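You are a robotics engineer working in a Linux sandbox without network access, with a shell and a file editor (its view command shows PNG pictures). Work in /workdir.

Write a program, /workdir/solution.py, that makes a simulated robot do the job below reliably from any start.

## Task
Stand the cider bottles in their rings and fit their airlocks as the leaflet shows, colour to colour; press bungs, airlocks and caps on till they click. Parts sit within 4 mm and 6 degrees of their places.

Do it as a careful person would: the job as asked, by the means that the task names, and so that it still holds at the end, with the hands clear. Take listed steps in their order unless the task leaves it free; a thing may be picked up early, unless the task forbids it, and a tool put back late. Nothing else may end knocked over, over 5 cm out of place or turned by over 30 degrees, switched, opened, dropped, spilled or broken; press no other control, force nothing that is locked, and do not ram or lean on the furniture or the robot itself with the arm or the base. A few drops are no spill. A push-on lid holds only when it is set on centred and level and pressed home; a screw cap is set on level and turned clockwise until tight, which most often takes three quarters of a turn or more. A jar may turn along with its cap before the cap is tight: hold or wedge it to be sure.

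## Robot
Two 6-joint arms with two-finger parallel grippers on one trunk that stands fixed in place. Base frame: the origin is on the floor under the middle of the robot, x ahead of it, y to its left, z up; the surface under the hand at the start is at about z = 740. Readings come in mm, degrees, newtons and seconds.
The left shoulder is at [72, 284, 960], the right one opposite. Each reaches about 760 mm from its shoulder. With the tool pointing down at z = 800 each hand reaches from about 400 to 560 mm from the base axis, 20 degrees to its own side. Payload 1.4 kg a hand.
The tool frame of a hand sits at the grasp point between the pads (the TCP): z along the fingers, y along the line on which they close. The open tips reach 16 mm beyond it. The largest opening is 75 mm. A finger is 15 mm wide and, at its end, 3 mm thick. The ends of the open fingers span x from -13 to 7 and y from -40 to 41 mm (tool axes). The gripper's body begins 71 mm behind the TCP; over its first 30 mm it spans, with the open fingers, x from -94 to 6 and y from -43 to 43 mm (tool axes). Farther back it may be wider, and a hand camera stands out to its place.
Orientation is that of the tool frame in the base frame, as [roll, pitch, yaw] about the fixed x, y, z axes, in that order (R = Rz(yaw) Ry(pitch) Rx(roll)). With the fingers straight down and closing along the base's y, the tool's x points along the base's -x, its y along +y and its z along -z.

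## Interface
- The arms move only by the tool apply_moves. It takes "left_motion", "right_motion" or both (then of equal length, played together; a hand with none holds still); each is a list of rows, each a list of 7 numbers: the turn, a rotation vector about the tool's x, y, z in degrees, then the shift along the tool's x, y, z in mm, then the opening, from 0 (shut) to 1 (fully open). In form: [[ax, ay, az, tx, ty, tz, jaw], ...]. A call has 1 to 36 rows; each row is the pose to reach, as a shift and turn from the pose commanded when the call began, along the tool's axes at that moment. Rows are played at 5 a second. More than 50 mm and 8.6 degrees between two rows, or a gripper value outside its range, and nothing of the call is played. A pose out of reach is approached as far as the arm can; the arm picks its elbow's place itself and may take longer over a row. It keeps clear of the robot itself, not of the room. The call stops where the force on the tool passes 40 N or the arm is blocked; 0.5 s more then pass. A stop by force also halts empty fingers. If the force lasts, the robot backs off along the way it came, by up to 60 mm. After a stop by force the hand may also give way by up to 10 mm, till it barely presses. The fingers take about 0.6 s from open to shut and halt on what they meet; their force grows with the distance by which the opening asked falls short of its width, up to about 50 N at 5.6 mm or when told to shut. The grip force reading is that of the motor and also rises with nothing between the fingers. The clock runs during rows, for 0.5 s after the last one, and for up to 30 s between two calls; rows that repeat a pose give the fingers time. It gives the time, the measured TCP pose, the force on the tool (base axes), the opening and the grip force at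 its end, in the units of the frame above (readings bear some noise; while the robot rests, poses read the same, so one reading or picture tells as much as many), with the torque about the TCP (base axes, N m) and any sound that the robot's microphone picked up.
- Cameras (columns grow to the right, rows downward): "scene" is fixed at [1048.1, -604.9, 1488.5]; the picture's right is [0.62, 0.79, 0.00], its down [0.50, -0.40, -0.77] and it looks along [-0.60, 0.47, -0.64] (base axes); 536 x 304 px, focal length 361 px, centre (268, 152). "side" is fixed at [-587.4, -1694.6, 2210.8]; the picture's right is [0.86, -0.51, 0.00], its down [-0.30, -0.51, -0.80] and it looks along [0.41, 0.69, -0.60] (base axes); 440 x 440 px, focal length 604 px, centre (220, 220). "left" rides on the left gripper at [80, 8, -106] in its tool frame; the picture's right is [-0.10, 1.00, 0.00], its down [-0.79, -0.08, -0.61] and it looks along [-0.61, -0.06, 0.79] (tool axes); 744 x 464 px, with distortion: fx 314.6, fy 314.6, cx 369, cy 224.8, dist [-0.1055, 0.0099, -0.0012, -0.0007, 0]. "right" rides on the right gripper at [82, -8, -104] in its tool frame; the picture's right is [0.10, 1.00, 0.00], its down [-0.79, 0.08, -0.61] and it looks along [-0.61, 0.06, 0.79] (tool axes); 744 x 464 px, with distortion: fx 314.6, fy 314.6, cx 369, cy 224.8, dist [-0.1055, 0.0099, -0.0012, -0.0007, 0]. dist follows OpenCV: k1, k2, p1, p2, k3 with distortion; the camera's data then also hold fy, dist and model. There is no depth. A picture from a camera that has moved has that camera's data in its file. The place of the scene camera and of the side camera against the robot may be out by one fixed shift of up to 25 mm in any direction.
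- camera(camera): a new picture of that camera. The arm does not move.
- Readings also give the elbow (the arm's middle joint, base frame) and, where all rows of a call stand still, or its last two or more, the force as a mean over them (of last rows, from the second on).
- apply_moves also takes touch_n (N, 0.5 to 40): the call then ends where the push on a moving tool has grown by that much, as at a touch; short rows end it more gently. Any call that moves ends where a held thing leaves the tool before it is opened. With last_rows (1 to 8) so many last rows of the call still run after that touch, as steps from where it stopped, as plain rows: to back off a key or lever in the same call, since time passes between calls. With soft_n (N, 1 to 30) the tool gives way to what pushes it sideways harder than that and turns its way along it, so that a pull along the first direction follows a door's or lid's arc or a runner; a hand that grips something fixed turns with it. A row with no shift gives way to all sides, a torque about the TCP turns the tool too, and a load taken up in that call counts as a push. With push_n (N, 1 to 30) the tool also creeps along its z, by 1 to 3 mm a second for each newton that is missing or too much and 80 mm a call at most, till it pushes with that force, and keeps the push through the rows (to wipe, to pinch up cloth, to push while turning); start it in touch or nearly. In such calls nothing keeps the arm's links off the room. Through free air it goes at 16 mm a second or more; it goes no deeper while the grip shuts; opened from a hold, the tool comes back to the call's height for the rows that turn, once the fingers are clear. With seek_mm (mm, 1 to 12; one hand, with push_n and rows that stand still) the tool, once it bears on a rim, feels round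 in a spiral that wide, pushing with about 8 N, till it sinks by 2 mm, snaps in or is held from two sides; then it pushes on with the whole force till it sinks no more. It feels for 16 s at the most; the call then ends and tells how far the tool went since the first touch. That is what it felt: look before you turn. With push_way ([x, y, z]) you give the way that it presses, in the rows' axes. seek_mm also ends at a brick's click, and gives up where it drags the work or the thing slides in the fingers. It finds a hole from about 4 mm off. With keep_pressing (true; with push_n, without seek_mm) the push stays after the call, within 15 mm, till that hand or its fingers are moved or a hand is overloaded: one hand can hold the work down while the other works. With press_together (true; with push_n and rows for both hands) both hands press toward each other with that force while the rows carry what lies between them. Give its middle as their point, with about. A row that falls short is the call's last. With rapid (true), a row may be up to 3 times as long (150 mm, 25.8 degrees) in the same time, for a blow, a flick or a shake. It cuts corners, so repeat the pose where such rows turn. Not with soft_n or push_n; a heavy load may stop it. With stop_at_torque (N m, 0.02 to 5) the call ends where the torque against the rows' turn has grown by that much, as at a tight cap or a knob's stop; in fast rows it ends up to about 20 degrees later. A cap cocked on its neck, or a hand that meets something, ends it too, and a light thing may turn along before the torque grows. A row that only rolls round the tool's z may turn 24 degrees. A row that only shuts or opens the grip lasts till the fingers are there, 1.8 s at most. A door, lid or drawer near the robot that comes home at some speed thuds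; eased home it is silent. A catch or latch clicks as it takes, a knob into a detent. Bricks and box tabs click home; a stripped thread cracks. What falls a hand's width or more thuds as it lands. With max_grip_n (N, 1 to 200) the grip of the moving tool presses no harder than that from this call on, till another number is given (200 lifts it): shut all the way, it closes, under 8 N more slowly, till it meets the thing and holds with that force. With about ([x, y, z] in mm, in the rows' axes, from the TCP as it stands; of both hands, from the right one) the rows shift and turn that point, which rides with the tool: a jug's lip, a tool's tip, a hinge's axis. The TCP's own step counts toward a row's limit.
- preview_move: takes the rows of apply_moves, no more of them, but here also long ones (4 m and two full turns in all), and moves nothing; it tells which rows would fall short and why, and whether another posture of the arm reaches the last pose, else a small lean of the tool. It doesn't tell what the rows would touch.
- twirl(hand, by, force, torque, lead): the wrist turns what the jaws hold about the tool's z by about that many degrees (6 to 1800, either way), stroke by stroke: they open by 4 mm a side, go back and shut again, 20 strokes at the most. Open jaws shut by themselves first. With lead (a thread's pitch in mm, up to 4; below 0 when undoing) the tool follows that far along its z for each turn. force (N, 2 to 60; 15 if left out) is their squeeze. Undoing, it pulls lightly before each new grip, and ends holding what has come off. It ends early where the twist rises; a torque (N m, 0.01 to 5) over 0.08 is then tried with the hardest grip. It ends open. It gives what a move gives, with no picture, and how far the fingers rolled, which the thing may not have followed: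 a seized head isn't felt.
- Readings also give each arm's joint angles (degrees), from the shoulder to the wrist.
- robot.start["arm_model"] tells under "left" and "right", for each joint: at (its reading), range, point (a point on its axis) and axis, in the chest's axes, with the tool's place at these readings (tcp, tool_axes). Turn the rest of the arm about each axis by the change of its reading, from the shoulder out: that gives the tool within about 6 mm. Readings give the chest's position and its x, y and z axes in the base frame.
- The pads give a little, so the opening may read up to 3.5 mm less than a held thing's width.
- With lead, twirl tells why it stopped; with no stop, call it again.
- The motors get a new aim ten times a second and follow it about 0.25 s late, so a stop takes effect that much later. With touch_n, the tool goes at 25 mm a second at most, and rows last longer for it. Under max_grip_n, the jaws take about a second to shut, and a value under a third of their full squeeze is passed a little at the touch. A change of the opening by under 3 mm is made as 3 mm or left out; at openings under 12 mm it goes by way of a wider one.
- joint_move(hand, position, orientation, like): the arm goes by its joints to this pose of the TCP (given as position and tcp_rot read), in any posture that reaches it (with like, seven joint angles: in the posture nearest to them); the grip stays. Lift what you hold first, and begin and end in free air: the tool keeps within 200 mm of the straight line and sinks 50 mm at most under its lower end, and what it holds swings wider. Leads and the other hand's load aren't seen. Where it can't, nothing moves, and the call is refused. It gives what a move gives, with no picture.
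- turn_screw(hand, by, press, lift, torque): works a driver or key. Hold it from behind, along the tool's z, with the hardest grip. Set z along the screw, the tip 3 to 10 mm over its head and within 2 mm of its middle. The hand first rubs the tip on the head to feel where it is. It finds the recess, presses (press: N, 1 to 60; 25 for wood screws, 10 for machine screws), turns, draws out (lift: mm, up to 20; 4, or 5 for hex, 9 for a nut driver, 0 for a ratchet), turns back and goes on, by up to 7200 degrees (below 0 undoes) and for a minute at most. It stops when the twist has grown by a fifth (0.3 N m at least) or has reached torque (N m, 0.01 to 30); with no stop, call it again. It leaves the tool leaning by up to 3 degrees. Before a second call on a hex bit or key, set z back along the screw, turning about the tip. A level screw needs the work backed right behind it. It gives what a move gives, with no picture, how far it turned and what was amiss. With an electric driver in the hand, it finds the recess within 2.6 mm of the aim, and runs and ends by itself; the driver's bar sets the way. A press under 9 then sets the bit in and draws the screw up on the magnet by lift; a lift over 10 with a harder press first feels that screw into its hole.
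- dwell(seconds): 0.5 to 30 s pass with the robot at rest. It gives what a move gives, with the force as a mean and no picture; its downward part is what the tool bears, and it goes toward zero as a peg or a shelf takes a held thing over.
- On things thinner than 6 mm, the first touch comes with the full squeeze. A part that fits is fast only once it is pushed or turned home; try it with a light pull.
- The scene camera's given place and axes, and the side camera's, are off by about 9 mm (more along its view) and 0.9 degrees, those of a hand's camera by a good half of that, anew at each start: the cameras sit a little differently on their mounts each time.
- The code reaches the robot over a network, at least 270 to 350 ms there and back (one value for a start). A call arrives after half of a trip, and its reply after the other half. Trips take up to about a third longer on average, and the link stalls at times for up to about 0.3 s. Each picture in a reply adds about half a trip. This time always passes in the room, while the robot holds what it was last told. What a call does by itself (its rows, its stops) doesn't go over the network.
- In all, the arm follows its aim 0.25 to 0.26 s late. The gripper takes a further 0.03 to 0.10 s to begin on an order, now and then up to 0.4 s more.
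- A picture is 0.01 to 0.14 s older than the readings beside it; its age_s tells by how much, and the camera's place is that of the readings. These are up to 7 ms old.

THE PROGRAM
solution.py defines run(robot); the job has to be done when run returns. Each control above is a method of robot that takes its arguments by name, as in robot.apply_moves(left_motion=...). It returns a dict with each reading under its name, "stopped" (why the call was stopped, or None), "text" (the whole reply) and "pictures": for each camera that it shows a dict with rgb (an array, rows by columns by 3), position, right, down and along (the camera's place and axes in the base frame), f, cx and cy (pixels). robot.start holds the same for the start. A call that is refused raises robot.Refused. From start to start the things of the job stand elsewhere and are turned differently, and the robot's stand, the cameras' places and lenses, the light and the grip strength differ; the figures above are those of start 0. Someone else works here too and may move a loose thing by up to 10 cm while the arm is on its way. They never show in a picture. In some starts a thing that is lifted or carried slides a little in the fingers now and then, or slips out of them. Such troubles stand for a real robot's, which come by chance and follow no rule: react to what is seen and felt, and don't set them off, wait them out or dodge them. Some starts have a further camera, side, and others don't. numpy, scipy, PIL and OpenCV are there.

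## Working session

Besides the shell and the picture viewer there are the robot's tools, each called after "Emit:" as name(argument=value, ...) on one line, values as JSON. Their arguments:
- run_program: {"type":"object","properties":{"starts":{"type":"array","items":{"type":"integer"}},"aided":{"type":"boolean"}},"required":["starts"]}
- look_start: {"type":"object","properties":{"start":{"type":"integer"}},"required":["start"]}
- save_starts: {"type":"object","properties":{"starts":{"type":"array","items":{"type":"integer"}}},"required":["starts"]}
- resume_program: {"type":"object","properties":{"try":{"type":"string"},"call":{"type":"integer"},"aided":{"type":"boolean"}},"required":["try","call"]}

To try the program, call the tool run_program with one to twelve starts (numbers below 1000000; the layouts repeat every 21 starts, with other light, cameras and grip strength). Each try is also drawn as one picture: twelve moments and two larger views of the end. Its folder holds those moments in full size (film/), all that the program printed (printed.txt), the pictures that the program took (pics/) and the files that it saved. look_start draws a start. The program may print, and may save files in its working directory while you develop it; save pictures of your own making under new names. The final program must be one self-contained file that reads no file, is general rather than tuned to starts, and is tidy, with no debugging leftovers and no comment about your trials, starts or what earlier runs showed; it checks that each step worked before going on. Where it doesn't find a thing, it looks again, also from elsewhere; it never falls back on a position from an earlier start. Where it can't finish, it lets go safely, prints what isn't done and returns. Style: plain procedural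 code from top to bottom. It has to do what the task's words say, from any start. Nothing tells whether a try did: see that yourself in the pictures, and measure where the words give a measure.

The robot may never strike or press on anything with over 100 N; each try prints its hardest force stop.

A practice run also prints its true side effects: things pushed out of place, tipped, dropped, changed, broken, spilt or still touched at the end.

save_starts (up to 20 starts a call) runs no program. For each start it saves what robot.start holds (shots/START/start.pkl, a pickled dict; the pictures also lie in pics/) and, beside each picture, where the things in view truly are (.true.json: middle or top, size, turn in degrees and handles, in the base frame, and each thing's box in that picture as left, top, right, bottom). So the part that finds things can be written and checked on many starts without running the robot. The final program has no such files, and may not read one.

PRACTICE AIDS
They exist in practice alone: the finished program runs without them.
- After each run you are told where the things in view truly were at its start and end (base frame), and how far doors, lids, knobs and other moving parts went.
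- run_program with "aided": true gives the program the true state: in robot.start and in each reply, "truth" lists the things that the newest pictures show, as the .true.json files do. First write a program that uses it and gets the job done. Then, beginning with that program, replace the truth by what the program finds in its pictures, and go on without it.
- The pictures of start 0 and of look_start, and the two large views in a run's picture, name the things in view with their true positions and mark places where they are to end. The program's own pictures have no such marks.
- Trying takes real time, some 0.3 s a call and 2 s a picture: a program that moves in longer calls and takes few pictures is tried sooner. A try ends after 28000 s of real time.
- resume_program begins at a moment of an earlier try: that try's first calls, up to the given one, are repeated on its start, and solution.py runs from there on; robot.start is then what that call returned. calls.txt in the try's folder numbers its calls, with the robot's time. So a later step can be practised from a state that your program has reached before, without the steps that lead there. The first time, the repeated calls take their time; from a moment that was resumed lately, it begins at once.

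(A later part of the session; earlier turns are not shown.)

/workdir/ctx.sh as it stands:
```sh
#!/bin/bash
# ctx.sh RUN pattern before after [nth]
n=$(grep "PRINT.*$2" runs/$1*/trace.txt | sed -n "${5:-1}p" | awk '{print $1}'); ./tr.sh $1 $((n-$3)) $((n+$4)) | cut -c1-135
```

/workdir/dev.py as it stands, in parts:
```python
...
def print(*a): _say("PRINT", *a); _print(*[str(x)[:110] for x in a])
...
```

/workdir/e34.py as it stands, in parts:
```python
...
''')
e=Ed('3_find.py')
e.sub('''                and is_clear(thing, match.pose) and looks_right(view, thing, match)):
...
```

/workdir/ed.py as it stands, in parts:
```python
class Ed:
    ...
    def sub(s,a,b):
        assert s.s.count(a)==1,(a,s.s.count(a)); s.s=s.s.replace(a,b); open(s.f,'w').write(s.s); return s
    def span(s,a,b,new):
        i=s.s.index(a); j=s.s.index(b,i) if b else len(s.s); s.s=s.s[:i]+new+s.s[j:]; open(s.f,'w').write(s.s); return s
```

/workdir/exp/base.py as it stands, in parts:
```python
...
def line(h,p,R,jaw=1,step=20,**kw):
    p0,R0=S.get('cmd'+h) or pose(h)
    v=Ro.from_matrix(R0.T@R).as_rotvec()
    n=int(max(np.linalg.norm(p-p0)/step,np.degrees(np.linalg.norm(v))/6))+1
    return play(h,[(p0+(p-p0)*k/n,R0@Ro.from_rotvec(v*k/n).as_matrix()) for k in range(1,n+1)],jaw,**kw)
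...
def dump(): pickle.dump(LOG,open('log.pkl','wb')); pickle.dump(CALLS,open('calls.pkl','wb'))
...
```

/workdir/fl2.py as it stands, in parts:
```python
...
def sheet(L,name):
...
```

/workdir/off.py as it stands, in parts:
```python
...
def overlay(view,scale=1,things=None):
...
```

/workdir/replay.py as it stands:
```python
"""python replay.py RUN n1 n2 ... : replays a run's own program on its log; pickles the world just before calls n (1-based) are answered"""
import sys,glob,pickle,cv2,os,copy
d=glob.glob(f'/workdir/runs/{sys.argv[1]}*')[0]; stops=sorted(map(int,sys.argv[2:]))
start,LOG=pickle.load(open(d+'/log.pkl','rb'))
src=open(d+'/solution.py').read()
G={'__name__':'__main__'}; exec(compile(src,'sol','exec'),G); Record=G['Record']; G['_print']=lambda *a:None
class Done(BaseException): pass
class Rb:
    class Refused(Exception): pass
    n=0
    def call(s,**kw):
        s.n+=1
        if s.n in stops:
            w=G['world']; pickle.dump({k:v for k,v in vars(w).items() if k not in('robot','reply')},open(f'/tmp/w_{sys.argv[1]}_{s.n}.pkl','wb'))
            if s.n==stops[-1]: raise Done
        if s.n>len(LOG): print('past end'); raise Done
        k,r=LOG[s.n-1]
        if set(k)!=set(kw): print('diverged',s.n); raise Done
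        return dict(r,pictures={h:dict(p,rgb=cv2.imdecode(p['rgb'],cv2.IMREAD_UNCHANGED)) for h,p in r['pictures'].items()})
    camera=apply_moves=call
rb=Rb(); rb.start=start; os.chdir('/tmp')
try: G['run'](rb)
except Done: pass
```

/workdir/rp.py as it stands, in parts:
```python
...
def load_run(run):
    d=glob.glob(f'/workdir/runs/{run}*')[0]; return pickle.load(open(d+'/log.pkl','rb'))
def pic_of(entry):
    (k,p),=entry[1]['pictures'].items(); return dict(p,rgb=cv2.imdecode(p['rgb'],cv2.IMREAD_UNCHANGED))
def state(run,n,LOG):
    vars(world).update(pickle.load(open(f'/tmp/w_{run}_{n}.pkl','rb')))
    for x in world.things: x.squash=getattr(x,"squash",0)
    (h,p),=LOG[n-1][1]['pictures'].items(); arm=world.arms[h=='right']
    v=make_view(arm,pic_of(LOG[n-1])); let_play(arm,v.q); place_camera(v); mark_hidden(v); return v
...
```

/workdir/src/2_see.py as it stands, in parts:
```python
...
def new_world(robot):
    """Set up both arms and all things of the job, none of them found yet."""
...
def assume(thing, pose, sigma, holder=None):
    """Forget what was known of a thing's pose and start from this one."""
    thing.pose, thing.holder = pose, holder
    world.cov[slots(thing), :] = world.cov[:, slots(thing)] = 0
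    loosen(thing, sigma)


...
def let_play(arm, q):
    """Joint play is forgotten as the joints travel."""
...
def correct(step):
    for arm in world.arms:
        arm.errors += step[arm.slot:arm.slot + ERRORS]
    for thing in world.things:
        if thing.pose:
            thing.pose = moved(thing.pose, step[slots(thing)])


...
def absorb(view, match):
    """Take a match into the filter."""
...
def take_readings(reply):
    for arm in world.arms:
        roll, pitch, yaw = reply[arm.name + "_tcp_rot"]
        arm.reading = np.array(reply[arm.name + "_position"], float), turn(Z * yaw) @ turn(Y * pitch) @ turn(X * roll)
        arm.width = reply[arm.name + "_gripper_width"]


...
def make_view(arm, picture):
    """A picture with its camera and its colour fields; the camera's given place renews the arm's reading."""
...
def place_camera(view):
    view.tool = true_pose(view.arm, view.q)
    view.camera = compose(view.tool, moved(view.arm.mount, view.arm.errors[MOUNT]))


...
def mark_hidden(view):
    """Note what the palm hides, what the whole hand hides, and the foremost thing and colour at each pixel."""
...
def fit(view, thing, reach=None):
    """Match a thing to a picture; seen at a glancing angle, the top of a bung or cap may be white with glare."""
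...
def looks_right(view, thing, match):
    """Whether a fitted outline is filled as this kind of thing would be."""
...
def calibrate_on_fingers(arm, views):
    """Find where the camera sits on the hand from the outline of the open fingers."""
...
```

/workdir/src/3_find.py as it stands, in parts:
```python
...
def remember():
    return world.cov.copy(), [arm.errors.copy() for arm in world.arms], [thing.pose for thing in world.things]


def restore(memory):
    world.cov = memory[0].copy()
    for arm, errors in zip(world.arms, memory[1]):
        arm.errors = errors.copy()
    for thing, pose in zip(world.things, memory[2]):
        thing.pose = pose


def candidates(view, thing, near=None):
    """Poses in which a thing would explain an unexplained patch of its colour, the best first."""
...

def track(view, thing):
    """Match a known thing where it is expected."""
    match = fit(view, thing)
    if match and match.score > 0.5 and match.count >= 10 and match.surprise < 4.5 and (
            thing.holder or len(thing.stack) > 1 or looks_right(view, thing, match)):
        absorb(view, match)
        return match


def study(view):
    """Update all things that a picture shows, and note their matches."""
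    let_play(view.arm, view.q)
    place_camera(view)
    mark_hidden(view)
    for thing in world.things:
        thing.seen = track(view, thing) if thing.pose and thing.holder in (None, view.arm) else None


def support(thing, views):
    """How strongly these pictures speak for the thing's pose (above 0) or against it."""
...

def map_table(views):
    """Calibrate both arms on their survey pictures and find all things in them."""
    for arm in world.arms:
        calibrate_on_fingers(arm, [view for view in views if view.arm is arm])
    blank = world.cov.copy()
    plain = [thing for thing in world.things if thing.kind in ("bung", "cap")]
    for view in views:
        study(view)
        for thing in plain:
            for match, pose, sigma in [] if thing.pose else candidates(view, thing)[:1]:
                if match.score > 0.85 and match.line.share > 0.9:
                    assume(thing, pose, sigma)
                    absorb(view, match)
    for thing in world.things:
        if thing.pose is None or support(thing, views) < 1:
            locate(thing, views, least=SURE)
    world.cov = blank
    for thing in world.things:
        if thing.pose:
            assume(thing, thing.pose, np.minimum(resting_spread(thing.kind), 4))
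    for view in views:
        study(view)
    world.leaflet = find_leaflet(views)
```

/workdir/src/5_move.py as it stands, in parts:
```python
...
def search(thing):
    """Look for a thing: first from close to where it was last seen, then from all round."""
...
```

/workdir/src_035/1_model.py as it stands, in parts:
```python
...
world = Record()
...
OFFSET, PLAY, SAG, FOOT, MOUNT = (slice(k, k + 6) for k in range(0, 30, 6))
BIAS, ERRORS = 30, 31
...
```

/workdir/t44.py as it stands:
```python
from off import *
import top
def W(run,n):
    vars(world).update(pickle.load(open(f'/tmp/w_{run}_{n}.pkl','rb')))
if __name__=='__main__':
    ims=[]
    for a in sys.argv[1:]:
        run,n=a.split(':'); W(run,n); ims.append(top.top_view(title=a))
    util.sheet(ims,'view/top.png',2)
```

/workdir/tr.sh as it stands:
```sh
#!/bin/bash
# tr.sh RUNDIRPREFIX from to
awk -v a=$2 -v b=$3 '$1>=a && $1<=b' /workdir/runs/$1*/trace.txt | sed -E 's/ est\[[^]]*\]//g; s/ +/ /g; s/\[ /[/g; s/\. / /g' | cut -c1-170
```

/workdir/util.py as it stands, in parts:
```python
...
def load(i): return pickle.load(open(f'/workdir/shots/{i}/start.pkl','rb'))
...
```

View /workdir/view/a.png

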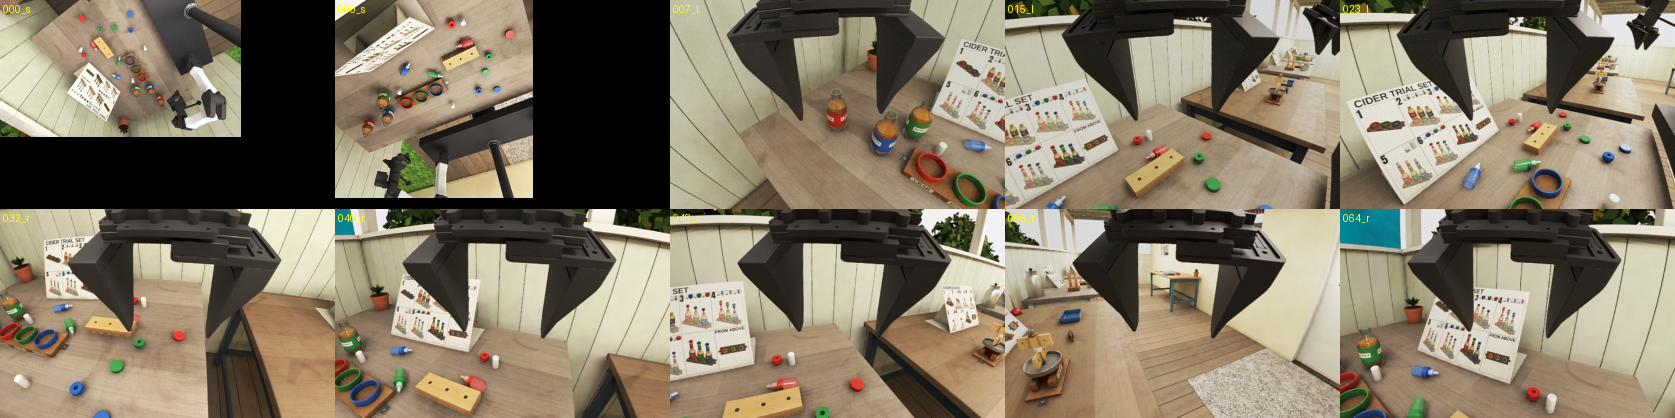

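```bash
cd /workdir && ./tr.sh 038_start688532 0 70 | cut -c1-110 | head -60; cat rp.py; sed -n 483,495p src/2_see.py
```

```text
 0 0.0 survey 
 37 73.4 locate rin-r None 
 37 73.4 locate rin-g 0.9 
 37 73.4 locate rin-b 0.8 
 37 73.4 locate bot-r None true[[421.0, 658.0, 812.0]]
 37 73.4 locate bot-g None true[[555.0, 433.0, 812.0]]
 37 73.4 locate bot-b None true[[439.0, 491.0, 812.0]]
 37 73.4 locate bun-r 1.0 t0 err[-15.9 21.2 0.1] t0
 37 73.4 locate bun-g 0.96 t0 err[-9.3 9.3 0.1] t0
 37 73.4 locate cap-g 1.0 t0 err[-10.3 6.9 0.2] t0
 37 73.4 locate cap-b None true[[271.0, -152.0, 747.0]]
 37 73.4 locate air-r None true[[620.0, -95.0, 757.0]]
 37 73.4 locate air-g None true[[531.0, 110.0, 757.0]]
 37 73.4 locate air-b 0.98 t93 err[-24.5 14.3 -0.9] t90
 37 73.4 locate rac-y 1.0 t0 err[-13.5 11.8 -0 ] t0
 37 73.4 locate flo-w 1.0 t0 err[-9.5 18.3 0.1] t0
 37 73.4 locate flo-w 0.74 t0 err[-14.9 10.4 -0.1] t0
 37 73.4 locate flo-w 1.0 t0 err[-20.8 18.2 -0.1] t0
 51 137.0 locate rin-r None 
 51 137.0 locate bot-r None true[[421.0, 658.0, 812.0]]
 51 137.0 locate bot-g 0.86 t0 err[-22.9 20 0.5] t0
 51 137.0 locate bot-b 0.9 t0 err[-25.4 13.5 0.5] t0
 51 137.0 locate cap-b None true[[271.0, -152.0, 747.0]]
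 51 137.0 locate air-r 0.93 t90 err[-7.9 19.3 1.4] t90
 51 137.0 locate air-g 0.95 t91 err[-14.6 15.4 1 ] t90
 66 184.9 locate rin-r None 
 66 184.9 locate bot-r None true[[421.0, 658.0, 812.0]]
 66 184.9 locate cap-b None true[[271.0, -152.0, 747.0]]
 66 184.9 locate rin-r None 
 66 184.9 locate bot-r None true[[421.0, 658.0, 812.0]]
 66 184.9 locate cap-b None true[[271.0, -152.0, 747.0]]
 66 184.9 PRINT Stopped: the three rings are not found
 66 184.9 PRINT Not fitted: red bottle, green bottle, blue bottle, red bung, green bung, blue bung, red cap, g
from off import *
import off
def load_run(run):
    d=glob.glob(f'/workdir/runs/{run}*')[0]; return pickle.load(open(d+'/log.pkl','rb'))
def pic_of(entry):
    (k,p),=entry[1]['pictures'].items(); return dict(p,rgb=cv2.imdecode(p['rgb'],cv2.IMREAD_UNCHANGED))
def state(run,n,LOG):
    vars(world).update(pickle.load(open(f'/tmp/w_{run}_{n}.pkl','rb')))
    for x in world.things: x.squash=getattr(x,"squash",0)
    (h,p),=LOG[n-1][1]['pictures'].items(); arm=world.arms[h=='right']
    v=make_view(arm,pic_of(LOG[n-1])); let_play(arm,v.q); place_camera(v); mark_hidden(v); return v
if __name__=='__main__':
    start,LOG=load_run(sys.argv[1]); n=list(map(int,sys.argv[2:]))
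    util.sheet([pic_of(LOG[k-1])['rgb'] for k in n],'view/a.png',2,n)
def calibrate_on_fingers(arm, views):
    """Find where the camera sits on the hand from the outline of the open fingers."""
    picture = dict(views[-1].lens, rgb=sum(view.rgb / np.float32(len(views)) for view in views))
    view = make_view(Record(**vars(arm)), picture)
    view.width = np.mean([view.width for view in views])
    fingers = Record(kind="fingers", colour="dark", pose=(0 * X, np.eye(3)), holder=arm, squash=0.0,
                     slot=len(world.cov) - 6)
    for _ in range(2):
        match = fit(view, fingers, 45)
        if match:
            absorb(view, match)
```

```bash
cd /workdir && cat > sv.py <<'E'
"""survey replay helpers"""
from rp import *
class Rb:
    class Refused(Exception): pass
def survey_views(run,upto=None):
    start,LOG=load_run(run); rb=Rb(); rb.start=start; new_world(rb); V=[]
    T=open(glob.glob(f'/workdir/runs/{run}*')[0]+'/trace.txt').read().split('\n')
    upto=upto or next(int(l.split()[0]) for l in T[1:] if l.strip() and 'HEARD' not in l)
    truth={}
    for n,(k,r) in enumerate(LOG[:upto],1):
        if 'camera' in k:
            arm=world.arms[k['camera']=='right']; v=make_view(arm,pic_of((k,r))); v.n=n; v.truth=r.get('truth'); V.append(v)
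        else: take_readings(r)
    return V,start,LOG
if __name__=='__main__':
    V,start,LOG=survey_views(sys.argv[1]); print([(v.n,v.arm.name[0]) for v in V])
    for arm in world.arms:
        calibrate_on_fingers(arm,[v for v in V if v.arm is arm]); print(arm.name,arm.errors[MOUNT],arm.errors[BIAS])
    anchor_t=[t for v in V for t in v.truth or []]
    new_V,_,_=survey_views(sys.argv[1]); map_table(new_V)
    for arm in world.arms: print(arm.name,'off',arm.errors[OFFSET],'foot',arm.errors[FOOT],'mount',arm.errors[MOUNT])
    for v in new_V:
        study(v); print(v.n,v.arm.name[0],[(t.kind[:3]+t.colour[0],round(t.seen.score,2)) for t in world.things if t.seen])
    util.sheet([overlay(v)[::-1,::-1][::2,::2].copy() for v in new_V if v.arm.name=='left'],'view/a.png',4)
E
python sv.py 038_start688532 2>&1 | sed 's/np.float64//g' | cut -c1-220
```

```text
[(1, 'r'), (3, 'l'), (6, 'l'), (8, 'l'), (10, 'l'), (12, 'l'), (14, 'l'), (16, 'l'), (18, 'l'), (20, 'l'), (23, 'r'), (25, 'r'), (27, 'r'), (29, 'r'), (31, 'r'), (33, 'r'), (35, 'r'), (37, 'r')]
left [ 1.56  2.96  9.03 -0.33 -0.03  0.01] 0.021681951972634714
right [-3.08 -0.91  0.55 -0.57 -0.02 -0.18] 0.039850449749719054
left off [-1.36 -0.48  0.42 10.52 -0.81 11.58] foot [ 42.39 -13.38  -7.63  -0.69  -0.83   0.  ] mount [ 1.61  2.95  9.08 -0.34 -0.06  0.01]
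right off [ 1.4   0.74 -1.27  1.23 -1.02 -2.93] foot [ 0.31  4.61 -5.41 -0.29 -1.25  0.  ] mount [-3.11 -0.35  0.35 -0.4   0.04  0.  ]
1 r [('ring', (0.68)), ('rinb', (0.89)), ('bunb', (0.97)), ('capr', (1.0)), ('capg', (1.0)), ('airb', (0.93)), ('racy', (1.0)), ('flow', (1.0)), ('flow', (1.0))]
3 l [('capg', (0.67))]
6 l []
8 l []
10 l [('rinb', (0.87))]
12 l []
14 l []
16 l []
18 l []
20 l [('flow', (0.56))]
23 r [('bunr', (1.0)), ('bung', (0.96)), ('capr', (1.0)), ('racy', (1.0)), ('flow', (1.0))]
25 r [('ring', (0.71)), ('rinb', (0.95)), ('bung', (0.88)), ('bunb', (0.98)), ('capr', (1.0)), ('capg', (1.0)), ('airb', (0.91)), ('racy', (1.0)), ('flow', (1.0)), ('flow', (1.0)), ('flow', (1.0))]
27 r [('ring', (0.87)), ('rinb', (0.91)), ('bunr', (1.0)), ('bung', (0.86)), ('bunb', (1.0)), ('capr', (1.0)), ('capg', (1.0)), ('airb', (0.86)), ('racy', (0.98)), ('flow', (1.0)), ('flow', (1.0)), ('flow', (0.95))]
29 r [('ring', (0.83)), ('rinb', (0.85)), ('bunr', (1.0)), ('airb', (0.9)), ('racy', (1.0)), ('flow', (1.0)), ('flow', (1.0)), ('flow', (1.0))]
31 r [('ring', (0.66)), ('rinb', (0.99)), ('bunr', (1.0)), ('airb', (0.94)), ('racy', (1.0)), ('flow', (1.0)), ('flow', (1.0))]
33 r [('bunr', (0.97)), ('capr', (1.0)), ('racy', (1.0)), ('flow', (1.0))]
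35 r [('ring', (0.56)), ('rinb', (0.9)), ('bunr', (0.9)), ('bung', (0.94)), ('bunb', (0.97)), ('capg', (1.0)), ('airb', (0.93)), ('racy', (1.0)), ('flow', (1.0)), ('flow', (0.97))]
37 r [('bunr', (1.0)), ('bung', (0.95)), ('capr', (1.0)), ('airb', (1.0)), ('racy', (1.0)), ('flow', (1.0))]
```

```bash
cd /workdir && cat > t50.py <<'E'
from sv import *
V,start,LOG=survey_views(sys.argv[1])
for arm in world.arms: calibrate_on_fingers(arm,[v for v in V if v.arm is arm])
plain=[t for t in world.things if t.kind in ('bung','cap')]
ims=[]
for view in V[:4]:
    study(view); print(view.n,[(t.kind[:3]+t.colour[0],round(float(t.seen.score),2),round(float(t.seen.surprise),1),int(t.seen.count)) for t in world.things if t.seen])
    for thing in plain:
        for match,pose,sigma in [] if thing.pose else candidates(view,thing)[:1]:
            if match.score>0.85 and match.line.share>0.9:
                assume(thing,pose,sigma); absorb(view,match); print('  new',thing.kind,thing.colour,thing.pose[0],round(match.score,2))
    print('  ',view.arm.errors[OFFSET]); ims.append(overlay(view)[::-1,::-1].copy())
util.sheet(ims,'view/a.png',2)
E
python t50.py 038_start688532
```

```text
1 []
  new bung blue [338.99 -68.58 739.99] 0.95
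  new cap red [ 565.24 -323.01  740.  ] 1.0
  new cap green [ 425.95 -142.59  740.  ] 1.0
  new cap blue [ 283.78 -153.83  740.  ] 1.0
   [ 0.    0.62 -1.34  0.81 -0.74 -0.06]
3 [('capr', 0.6, 4.1, 12)]
  new bung red [ 662.14 -239.16  740.  ] 1.0
   [-0.28  0.69 -0.9   3.97  1.01  7.2 ]
6 []
   [-0.28  0.69 -0.9   3.97  1.01  7.2 ]
8 []
  new bung green [ 396.79 -202.48  739.97] 0.97
   [-0.37  0.69 -1.06  2.54  1.54  7.59]
```

View /workdir/view/a.png

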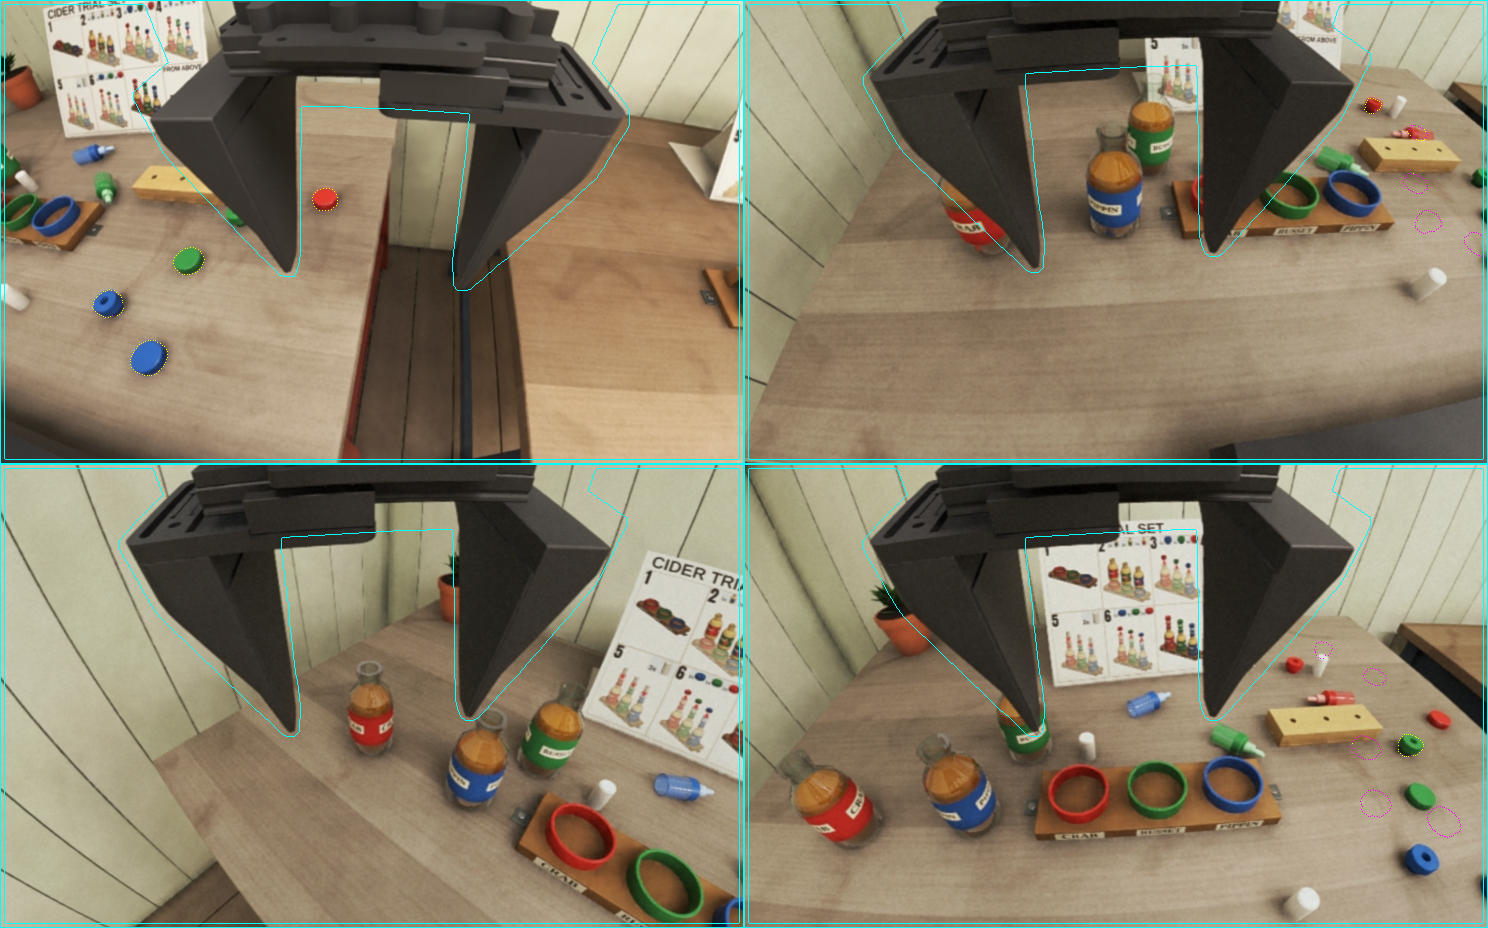

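```bash
cd /workdir && nproc && free -g | head -2 && mkdir -p surveys && cat > mksv.py <<'E'
import glob,pickle,os
n=0
for d in sorted(glob.glob('runs/0[234][0-9]_*/log.pkl')):
    run=d.split('/')[1]
    if run<'028' or os.path.exists(f'surveys/{run}.pkl'): continue
    T=open(d.replace('log.pkl','trace.txt')).read().split('\n')
    if 'survey' not in T[0]: continue
    start,LOG=pickle.load(open(d,'rb')); upto=next(int(l.split()[0]) for l in T[1:] if l.strip() and 'HEARD' not in l)
    pickle.dump((start,LOG[:upto]),open(f'surveys/{run}.pkl','wb')); n+=1
print(n)
E
python mksv.py; ls surveys | wc -l; du -sh surveys; df -h . | tail -1
```

```text
2
               total        used        free      shared  buff/cache   available
Mem:               3           0           3           0           0           3
81
81
736M	surveys
/dev/vda        252G   21G   61G  26% /
```

```bash
cd /workdir && cat > t51.py <<'E'
"""bootstrap test: python t51.py part nparts"""
from rp import *
class Rb:
    class Refused(Exception): pass
def load(f):
    start,LOG=pickle.load(open(f,'rb')); rb=Rb(); rb.start=start; new_world(rb); V=[]; world.truth={}
    for n,(k,r) in enumerate(LOG,1):
        if 'camera' in k:
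            v=make_view(world.arms[k['camera']=='right'],pic_of((k,r))); v.n=n; V.append(v)
            for t in r.get('truth') or []: world.truth[(t['name'],tuple(np.round(t['centre'],-1)))]=t
        else: take_readings(r)
    return V
def boot(views,least):
    plain=[t for t in world.things if t.kind in ('bung','cap')]
    for view in views:
        let_play(view.arm,view.q); place_camera(view); mark_hidden(view)
        for thing in plain:
            if thing.pose:
                m=fit(view,thing)
                if m and m.score>least and m.count>=10 and m.surprise<4.5 and looks_right(view,thing,m): absorb(view,m)
        for thing in plain:
            for match,pose,sigma in [] if thing.pose else candidates(view,thing)[:1]:
                if match.score>0.85 and match.line.share>0.9: assume(thing,pose,sigma); absorb(view,match)
    return sum(support(t,views) for t in plain if t.pose)
if __name__=='__main__':
    cv2.setNumThreads(1)
    for f in sorted(glob.glob('surveys/*.pkl'))[int(sys.argv[1])::int(sys.argv[2])]:
        t0=time.time(); V=load(f)
        for arm in world.arms: calibrate_on_fingers(arm,[v for v in V if v.arm is arm])
        base=remember(); out=[]; rng=np.random.default_rng(1)
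        for trial in range(2):
            restore(base)
            if trial:
                step=np.zeros(len(world.cov)); n=2*ERRORS
                step[:n]=rng.multivariate_normal(np.zeros(n),world.cov[:n,:n]); correct(step*0.9)
            mem=remember()
            for least,order in ((0.5,V),(0.8,V),(0.8,V[::-1])):
                restore(mem)
                for a in world.arms: a.last_q=None
                out.append(boot(order,least))
        out=np.array(out); print(f[8:-4],'%.0f'%out.max(),(out/out.max()).round(2),'%.0fs'%(time.time()-t0),flush=True)
E
export OMP_NUM_THREADS=1 OPENBLAS_NUM_THREADS=1; (timeout 570 python t51.py 0 2 > o1 2>&1 &); timeout 570 python t51.py 1 2 > o2 2>&1; cat o1 o2 | wc -l; cat o1 o2 | python -c "
import sys,re
for l in sys.stdin:
    m=re.search(r'\[(.*)\]',l)
    if not m or min(map(float,m.group(1).split()))<0.85: print(l.rstrip())"
```

```text
78
028_start223 35 [0.99 0.99 1.   0.99 0.99 0.82] 9s
029_start245 33 [0.79 0.79 0.91 0.79 0.79 1.  ] 15s
034_start323 41 [0.85 0.85 0.99 0.84 0.84 1.  ] 12s
036_start457 33 [0.9  0.97 0.73 0.89 0.89 1.  ] 12s
037_start724985 38 [0.86 0.83 1.   0.84 0.82 0.99] 10s
031_start258 34 [0.98 0.98 0.81 1.   1.   0.8 ] 7s
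032_start262 31 [1.   0.99 0.97 0.87 0.97 0.79] 9s
033_start329 32 [0.84 0.84 1.   0.86 0.86 1.  ] 11s
036_start445 39 [0.99 1.   0.98 0.82 0.82 0.96] 11s
037_start778820 34 [0.78 0.78 1.   0.78 0.77 0.99] 15s
038_start21619 29 [0.8  0.8  1.   0.81 0.81 0.94] 12s
038_start688532 35 [0.01 0.83 1.   0.83 0.83 0.99] 11s
```

```bash
cd /workdir && python - <<'E'
from ed import Ed
e=Ed('3_find.py')
e.sub('''def track(view, thing):
    """Match a known thing where it is expected."""
    match = fit(view, thing)
    if match and match.score > 0.5 and match.count >= 10 and match.surprise < 4.5 and (
            thing.holder or len(thing.stack) > 1 or looks_right(view, thing, match)):
''','''def track(view, thing, least=0.5):
    """Match a known thing where it is expected; the farther off a match lies, the better it has to be."""
    match = fit(view, thing)
    if (match and match.score > least and match.count >= 10 and match.surprise < min(4.5, 10 * match.score - 2.5)
            and (thing.holder or len(thing.stack) > 1 or looks_right(view, thing, match))):
''')
e.sub('def study(view):','def study(view, least=0.5):')
e.sub('thing.seen = track(view, thing) if thing.pose and thing.holder in','thing.seen = track(view, thing, least) if thing.pose and thing.holder in')
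e.span('def map_table(views):','    for thing in world.things:\n        if thing.pose is None or support','''def sketch(views, memory):
    """Place bungs and caps by their plainest outlines; gives how well all pictures then agree, and that state."""
    restore(memory)
    plain = [thing for thing in world.things if thing.kind in ("bung", "cap")]
    for view in views:
        study(view, 0.8)
        for thing in plain:
            for match, pose, sigma in [] if thing.pose else candidates(view, thing)[:1]:
                if match.score > 0.85 and match.line.share > 0.9:
                    assume(thing, pose, sigma)
                    absorb(view, match)
    return sum(support(thing, views) for thing in plain if thing.pose), remember()


def map_table(views):
    """Calibrate both arms on their survey pictures and find all things in them."""
    for arm in world.arms:
        calibrate_on_fingers(arm, [view for view in views if view.arm is arm])
    memory, blank = remember(), world.cov.copy()
    restore(max((sketch(order, memory) for order in (views, views[::-1])), key=lambda result: result[0])[1])
''')
E
./ctx.sh 038_start381051 "float: the fingers missed" 12 14 | grep -v settle; echo; ./ctx.sh 038_start381051 "bung: it slipped" 3 60 | grep -v settle | head -50
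```

```text
 37 77.0 locate rin-r 0.91 
 37 77.0 locate rin-g 0.79 
 37 77.0 locate rin-b 0.91 
 37 77.0 locate bot-r 0.86 t0 err[0.3 1.9 0.5] t0
 37 77.0 locate bot-g 0.87 t0 err[0.5 -0 1 ] t0
 37 77.0 locate bot-b 0.9 t1 err[-0.2 -1.3 0.7] t0
 37 77.0 locate air-r 0.88 t90 err[0.7 0.2 -0.2] t90
 37 77.0 locate air-g 0.95 t91 err[1.4 0.8 -0.2] t90
 37 77.0 locate air-b 0.77 t93 err[-0.4 0.7 0.4] t90
 37 77.0 locate rac-y 1.0 t0 err[-0.2 0.7 -0.1] t0
 37 77.0 locate flo-w 0.88 t0 err[-0.6 -1.3 0.2] t0
 37 77.0 locate flo-w 0.92 t0 err[0.1 -0.7 0.4] t0
 37 77.0 locate flo-w 0.8 t0 err[-0.1 -2.1 0.1] t0
 37 77.0 pick flo-w ('r', [24.0, 686.0, 779.0, -0.0, 46.0, 0.0], np.float64(22.0))
 39 96.2 look flo-w[1.00 n89 s2.3] t1 err[1.3 -0.8 0 ] t0
 41 99.0 look flo-w[0.98 n88 s4.1] t1 err[1.9 2.3 -0.2] t0
 47 110.4 set_jaws w0.0 f0.1
 48 112.1 set_jaws w41.4 f0.0
 48 112.1 PRINT white float: the fingers missed it
 48 112.1 recover 
 49 113.8 pick flo-w ('r', [25.0, 689.0, 779.0, -0.0, 48.0, 0.0], np.float64(22.0))
 51 115.9 look flo-w[0.85 n74 s3.0] t1 err[-1 -1 -0.1] t0
 51 115.9 PRINT white float: it has moved
 51 115.9 recover 
 51 115.9 pick flo-w ('r', [25.0, 700.0, 778.0, -0.0, 52.0, 0.0], np.float64(22.0))
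 53 118.4 look flo-w[1.00 n80 s2.7] t1 err[1.6 0.1 -0.1] t0
 55 121.3 look flo-w[0.90 n81 s1.9] t1 err[2.6 1.1 -0.1] t0
 59 129.3 set_jaws w21.1 f15.8
 60 132.1 put_down right 
 61 132.1 locate flo-w None true[[599.0, 64.0, 762.0], [702.0, -5.0, 794.0], [610.0, -109.0, 762.0]]
 61 132.1 find_slid 0.9 t2 err[6.6 6.6 -0.7] t0
 61 132.1 look flo-w[0.90 n81 s1.8] t2 err[6.6 6.6 -0.7] t0

250 479.3 look bun-b[1.00 n89 s1.2] t1 err[-1.3 -0.1 0.1] t0
252 482.8 STRESS drop bun-b [441 -305 858.]
253 486.6 set_jaws w0.0 f3.8
253 486.6 PRINT blue bung: it slipped from the fingers
253 486.6 recover 
254 488.3 set_jaws w20.0 f0.1
254 488.3 search bun-b 
258 495.5 locate bun-b None 
260 504.2 locate bun-b None 
264 513.9 locate bun-b 1.0 
264 513.9 pick bun-b ('r', [-0.0, 420.0, 772.0, -30.0, -16.0, 0.0], np.float64(23.0))
266 520.1 look bun-b[1.00 n66 s0.9]
268 522.7 look bun-b[1.00 n74 s0.7]
272 530.3 set_jaws w21.1 f10.9
273 532.6 put_down right 
274 532.6 find_slid None t178 err[-0.4 0.2 -0 ] t180
274 532.6 look bun-b[0.65 n55 s2.4] t178 err[-0.4 0.2 -0 ] t180
277 540.3 find_slid None t180 err[-1.6 -0.3 0.5] t178
277 540.3 look bun-b[0.68 n57 s2.3] t180 err[-1.6 -0.3 0.5] t178
281 547.1 set_jaws w41.1 f0.1
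282 549.0 pick bun-b ('r', [-35.0, 348.0, 772.0, 0.0, -16.0, 0.0], np.float64(23.0))
284 550.8 look bun-b[1.00 n60 s0.6]
286 553.7 look bun-b[1.00 n74 s0.7]
289 560.0 set_jaws w20.7 f11.6
290 562.3 put_down right 
291 562.3 look bun-b[0.76 n63 s2.7] t178 err[-0.8 0.7 0.4] t180
293 566.4 look bun-b[0.73 n61 s2.4] t179 err[-0.3 0.5 0.5] t179
297 573.2 set_jaws w41.1 f0.1
298 575.1 pick bun-b ('r', [-35.0, 348.0, 772.0, 0.0, -16.0, 0.0], np.float64(23.0))
300 577.0 look bun-b[1.00 n60 s0.8]
302 579.9 look bun-b[1.00 n74 s1.3]
305 586.7 set_jaws w20.7 f11.8
306 589.0 put_down right 
307 589.0 find_slid None t179 err[-1.3 -0.5 0.6] t180
307 589.0 look bun-b[0.70 n58 s2.6] t179 err[-1.3 -0.5 0.6] t180
309 592.9 find_slid None t179 err[-0.5 0.1 0.2] t179
309 592.9 look bun-b[0.71 n59 s2.5] t179 err[-0.5 0.1 0.2] t179
312 598.7 set_jaws w40.3 f0.0
313 600.6 pick bun-b ('r', [-35.0, 348.0, 772.0, 0.0, -16.0, 0.0], np.float64(23.0))
```

```bash
cd /workdir && ./ctx.sh 038_start381051 "bung: the fingers missed" 12 14 | grep -v settle; ./ctx.sh 038_start381051 "bung: stopped" 12 4 | grep -v settle; grep " pick " runs/038_start828148/trace.txt | sed -n 5,12p | cut -c1-100
```

```text
328 625.3 set_jaws w40.0 f0.0
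329 627.2 pick bun-b ('r', [-35.0, 348.0, 772.0, 0.0, -16.0, 0.0], np.float64(23.0))
331 629.0 look bun-b[1.00 n60 s0.7]
333 632.0 look bun-b[1.00 n74 s0.9]
336 637.8 set_jaws w28.1 f10.3
337 639.5 set_jaws w43.3 f0.0
337 639.5 PRINT blue bung: the fingers missed it
337 639.5 recover 
338 641.2 pick bun-b ('r', [-35.0, 349.0, 771.0, -0.0, -20.0, 0.0], np.float64(23.0))
340 643.1 look bun-b[1.00 n59 s1.1] t180 err[-1.2 -0.6 0.1] t180
342 646.0 look bun-b[1.00 n73 s0.6] t180 err[-1.3 -0.8 0.1] t180
345 652.5 set_jaws w19.6 f12.3
346 654.8 put_down right 
347 654.8 look bun-b[0.72 n58 s0.7] t180 err[-1.6 -0.4 1 ] t180
349 658.8 look bun-b[0.72 n58 s0.6] t180 err[-0.9 -0.4 0.8] t180
639 1149.3 find_slid None t179 err[-0.8 1.4 -0.8] t179
639 1149.3 look bun-b[0.70 n58 s3.0] t179 err[-0.8 1.4 -0.8] t179
643 1156.1 set_jaws w40.7 f0.0
644 1158.0 pick bun-b ('r', [3.0, 359.0, 772.0, -10.0, -16.0, 0.0], np.float64(23.0))
646 1160.0 look bun-b[1.00 n60 s0.4]
648 1163.0 look bun-b[1.00 n74 s0.1]
651 1168.7 HEARD/STOP None stopped in row 1 (right hand): the held thing left the tool; the commanded pose is now the measured one
651 1168.7 PRINT blue bung: stopped in row 1 (right hand): the held thing left the tool; the commanded pose is now the measured one
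651 1168.7 recover 
652 1170.4 set_jaws w42.2 f0.0
653 1172.1 pick bun-b ('r', [3.0, 358.0, 772.0, 0.0, -16.0, 0.0], np.float64(23.0))
655 1174.2 look bun-b[1.00 n60 s2.2]
183  365.2 pick bun-g  ('l', [-49.0, 603.0, 769.0, 0.0, 32.0, 0.0], np.float64(34.0))
223  437.2 pick bun-r  ('l', [-63.0, 553.0, 770.0, 0.0, 20.0, 0.0], np.float64(34.0))
242  481.6 pick bun-r  ('r', [34.0, 276.0, 772.0, 0.0, -16.0, 0.0], np.float64(23.0))
258  517.7 pick bun-r  ('l', [-32.0, 349.0, 772.0, -60.0, -16.0, 0.0], np.float64(23.0))
282  574.0 pick bun-r  ('l', [13.0, 356.0, 772.0, 0.0, -16.0, 0.0], np.float64(23.0))
299  600.1 pick bun-r  ('l', [13.0, 356.0, 772.0, 0.0, -16.0, 0.0], np.float64(23.0))
316  626.2 pick bun-r  ('l', [13.0, 356.0, 772.0, 0.0, -16.0, 0.0], np.float64(23.0))
332  651.3 pick bun-r  ('l', [13.0, 356.0, 772.0, 0.0, -16.0, 0.0], np.float64(23.0))
```

```bash
cd /workdir && ./ctx.sh 038_start810705 "bung: it slipped" 3 75 | grep -v "settle\|dip" | head -48
```

```text
210 394.6 look bun-r[1.00 n72 s1.7] t1 err[-0.2 -2.2 -0.4] t0
212 397.8 STRESS drop bun-r [280 -251 836.]
213 401.6 set_jaws w0.0 f3.0
213 401.6 PRINT red bung: it slipped from the fingers
213 401.6 recover 
214 403.3 set_jaws w20.0 f0.1
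214 403.3 search bun-r 
220 421.6 locate bun-r None true[[263.0, -354.0, 756.0]]
223 437.1 locate bun-r 1.0 t89 err[-2.2 -0.3 1 ] t90
223 437.1 pick bun-r ('r', [-17.0, 204.0, 767.0, 63.0, 4.0, 0.0], np.float64(34.0))
226 451.2 locate bun-r None true[[263.0, -354.0, 756.0]]
226 451.2 look bun-r UNSEEN[0.58 n34 s3.5] t89 err[-2.2 -0.4 1 ] t90
226 451.2 PRINT red bung: it is not where it was
226 451.2 recover 
226 451.2 search bun-r 
234 475.4 locate bun-r 0.98 t90 err[-2.7 -2 1.2] t90
234 475.4 pick bun-r ('r', [-18.0, 204.0, 767.0, 63.0, 4.0, 0.0], np.float64(34.0))
236 478.9 locate bun-r None true[[263.0, -354.0, 756.0]]
236 478.9 look bun-r UNSEEN[0.64 n37 s1.1] t90 err[-2.7 -2 1.3] t90
236 478.9 PRINT red bung: it is not where it was
236 478.9 recover 
236 478.9 search bun-r 
244 503.9 locate bun-r 0.98 t90 err[-2.8 -2.1 1.3] t90
244 503.9 pick bun-r ('r', [-17.0, 204.0, 767.0, 63.0, 0.0, 0.0], np.float64(34.0))
246 507.4 look bun-r[0.98 n58 s1.0] t90 err[-2.4 -1.7 1.3] t90
248 510.1 look bun-r[1.00 n68 s0.8] t90 err[-2.5 -1.8 1.2] t90
250 515.5 set_jaws w29.0 f11.3
251 517.7 put_down right 
252 517.7 look bun-r[0.92 n68 s1.1] t90 err[-2.1 -0.8 1.1] t90
255 528.3 look bun-r[0.93 n69 s0.7] t63 err[-2.4 -0.9 -2.7] t63
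258 533.6 set_jaws w49.0 f0.1
259 535.5 pick bun-r ('l', [-28.0, 342.0, 769.0, 4.0, 8.0, 0.0], np.float64(34.0))
264 553.9 look bun-r[1.00 n66 s0.9] t64 err[-2.7 0.9 1.1] t63
266 556.6 look bun-r[0.99 n74 s2.3] t63 err[-1.5 0.6 -0.2] t63
268 562.2 set_jaws w29.4 f8.7
269 564.4 insert left bot-r 
270 564.4 look bun-r[0.93 n76 s1.5] t63 err[-1 1 -1.6] t64
273 570.7 look bun-r[0.90 n74 s1.4] t0 err[-1.4 2.1 1.2] t0 | bot-r UNSEEN[none] t1 err[-0.7 -1 1.7] t0
275 573.0 find_slid None t0 err[-0.9 2.2 1.5] t0
275 573.0 look bun-r[0.71 n58 s2.3] t0 err[-0.9 2.2 1.5] t0 | bot-r UNSEEN[none] t1 err[-0.7 -0.9 1.7] t0
281 580.0 find_slid None t0 err[-1.7 2.3 1.2] t1
281 580.0 look bun-r[0.66 n54 s1.9] t0 err[-1.7 2.3 1.2] t1 | bot-r UNSEEN[none] t1 err[-0.8 -0.9 1.7] t0
```

```bash
cd /workdir && ./ctx.sh 038_start810705 "float: it slipped" 3 30 | grep -v "settle\|dip" | head -22; n=$(grep "no hand" runs/038_start810705/trace.txt | head -1 | awk '{print $1}'); echo $n; python replay.py 038_start810705 $((n+1)); python t44.py 038_start810705:$((n+1)); cat t49.py
```

```text
727 1325.7 HEARD/STOP thud None
727 1325.7 STRESS drop flo-w [476 -84 1053.]
728 1328.9 set_jaws w0.0 f18.8
728 1328.9 PRINT white float: it slipped from the fingers
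728 1328.9 recover 
729 1330.5 set_jaws w20.0 f0.1
729 1330.5 search flo-w 
735 1339.9 locate flo-w 0.96 t87 err[-0.8 -1.4 0.5] t89
735 1339.9 inspect flo-w 
739 1350.9 look flo-w[0.97 n67 s2.4] t88 err[-0.2 -1.1 0.1] t89
741 1353.0 look flo-w[0.94 n65 s1.4] t88 err[-0.1 -1.1 0.1] t89
743 1355.0 look flo-w[0.99 n68 s1.4] t89 err[-0.1 -1.1 0.1] t89
745 1357.9 locate flo-w 0.74 t92 err[0.1 -5.1 -0.3] t89
745 1357.9 look flo-w[0.74 n50 s1.5] t92 err[0.1 -5.1 -0.3] t89
745 1357.9 PRINT white float: no hand can get at it
745 1357.9 recover 
745 1357.9 search flo-w 
749 1364.4 locate flo-w None true[[316.0, -224.0, 762.0], [704.0, -153.0, 751.0], [496.0, 49.0, 959.0]]
751 1368.5 locate flo-w 0.95 t88 err[-0.9 1 -0.2] t89
751 1368.5 inspect flo-w 
753 1372.6 look flo-w[0.90 n64 s2.3] t89 err[-2.8 -1.3 0 ] t89
755 1374.7 look flo-w[0.94 n67 s1.6] t89 err[-3.1 -1.8 0 ] t89
745
from t44 import *
for a in sys.argv[1:]:
    run,n,kind,col=a.split(':'); W(run,n); t=the(kind,col); t0=time.time()
    G=any_grasps(t,scene(t)); print(a,len(G),'%.1fs'%(time.time()-t0))
    for g in G[:4]: print('  ',g.arm.name,g.info.round(),'%.1f w%.0f'%(g.cost,g.width))
    t0=time.time(); w=towing(t,scene(t)); print('  tow',w and (place_of(w[0],w[1]).round(),(w[1][0]+14*w[1][1][:,2]-middle_of(t)).round(),w[2].round()),'%.1fs'%(time.time()-t0))
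```

View /workdir/view/top.png

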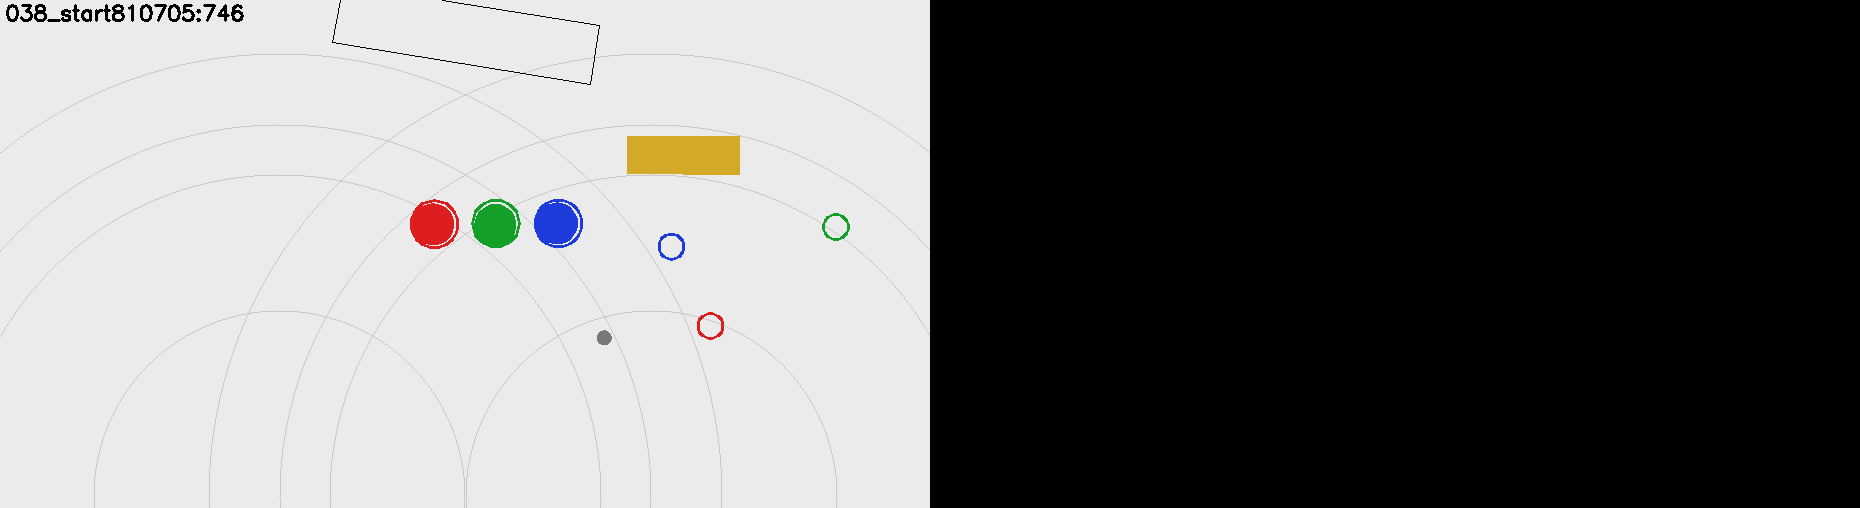

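```bash
cd /workdir && ./ctx.sh 038_start668193 "cap: it slipped" 3 60 | grep -v "settle" | head -60
```

```text
669 1300.5 HEARD/STOP thud None
669 1300.5 STRESS drop cap-r [447 35 1019.]
670 1304.9 set_jaws w0.0 f14.3
670 1304.9 PRINT red cap: it slipped from the fingers
670 1304.9 recover 
671 1306.6 set_jaws w19.9 f0.1
673 1308.3 look bot-r[0.94 n116 s2.2]
673 1308.3 find_askew False 
675 1312.1 look bot-r[0.89 n110 s1.6]
675 1312.1 find_askew True 
675 1312.1 press cap-r left 
678 1317.8 look cap-r[0.59 n33 s2.5] | bot-r[0.93 n78 s1.9]
678 1317.8 PRINT red cap: it sits askew
678 1317.8 recover 
678 1317.8 pick cap-r ('l', [-30.0, 506.0, 988.0, -0.0, 36.0, 0.0], np.float64(40.0))
680 1320.8 locate cap-r None 
680 1320.8 look cap-r[0.62 n32 s1.4]
682 1323.5 locate cap-r None 
682 1323.5 look cap-r[0.53 n29 s2.2]
685 1330.2 set_jaws w33.4 f9.1
686 1332.4 insert left bot-r 
687 1332.4 find_slid 0.86 
687 1332.4 look cap-r[0.86 n51 s3.6]
689 1334.8 find_slid None 
689 1334.8 look cap-r[0.71 n45 s2.2] | bot-r UNSEEN[0.19 n23 s2.2]
691 1337.4 look cap-r[0.80 n47 s2.0] | bot-r UNSEEN[0.25 n23 s1.4]
691 1337.4 PRINT red cap: its bottle is not seen
691 1337.4 recover 
692 1339.7 put_down left 
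693 1339.7 look cap-r[0.74 n48 s1.2]
695 1351.2 HEARD/STOP None stopped in row 10 (left hand): the force on the tool passed its limit at 40 N (the readings are from after t
695 1351.2 PRINT red cap: stopped in row 10 (left hand): the force on the tool passed its limit at 40 N (the readings are from after th
695 1351.2 recover 
696 1352.8 put_down left 
697 1352.8 find_slid None 
697 1352.8 look cap-r UNSEEN[0.51 n42 s3.5]
698 1363.0 HEARD/STOP None stopped in row 9 (left hand): the force on the tool passed its limit at 41 N (the readings are from after th
698 1363.0 PRINT red cap: stopped in row 9 (left hand): the force on the tool passed its limit at 41 N (the readings are from after the
698 1363.0 recover 
699 1364.7 put_down left 
700 1364.7 find_slid None 
700 1364.7 look cap-r UNSEEN[0.38 n32 s5.1]
701 1374.6 PRINT red cap: the arm is off its course
701 1374.6 recover 
702 1376.2 put_down left 
703 1376.2 find_slid None 
703 1376.2 look cap-r UNSEEN[0.39 n35 s4.6]
705 1384.6 find_slid None 
705 1384.6 look cap-r UNSEEN[0.48 n40 s6.6]
711 1393.7 set_jaws w47.7 f0.1
712 1395.5 pick cap-r ('l', [-7.0, 356.0, 759.0, -10.0, 32.0, 0.0], np.float64(40.0))
714 1398.7 locate cap-r None 
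714 1398.7 look cap-r UNSEEN[0.28 n21 s0.7]
714 1398.7 PRINT red cap: it is not where it was
714 1398.7 recover 
714 1398.7 search cap-r 
718 1406.7 locate cap-r None 
720 1415.0 locate cap-r 0.92 
720 1415.0 pick cap-r ('l', [-43.0, 478.0, 759.0, 40.0, 36.0, 0.0], np.float64(40.0))
723 1423.0 look cap-r[1.00 n73 s1.4]
```

```bash
cd /workdir && python - <<'E'
from rp import *
start,LOG=load_run('038_start668193'); n=[673,675,678,680,682,687,689,693,697]
util.sheet([cv2.resize(pic_of(LOG[k-1])['rgb'][::-1,::-1],None,fx=.7,fy=.7) for k in n],'view/a.png',3,n)
E
```

```text
(no output)
```

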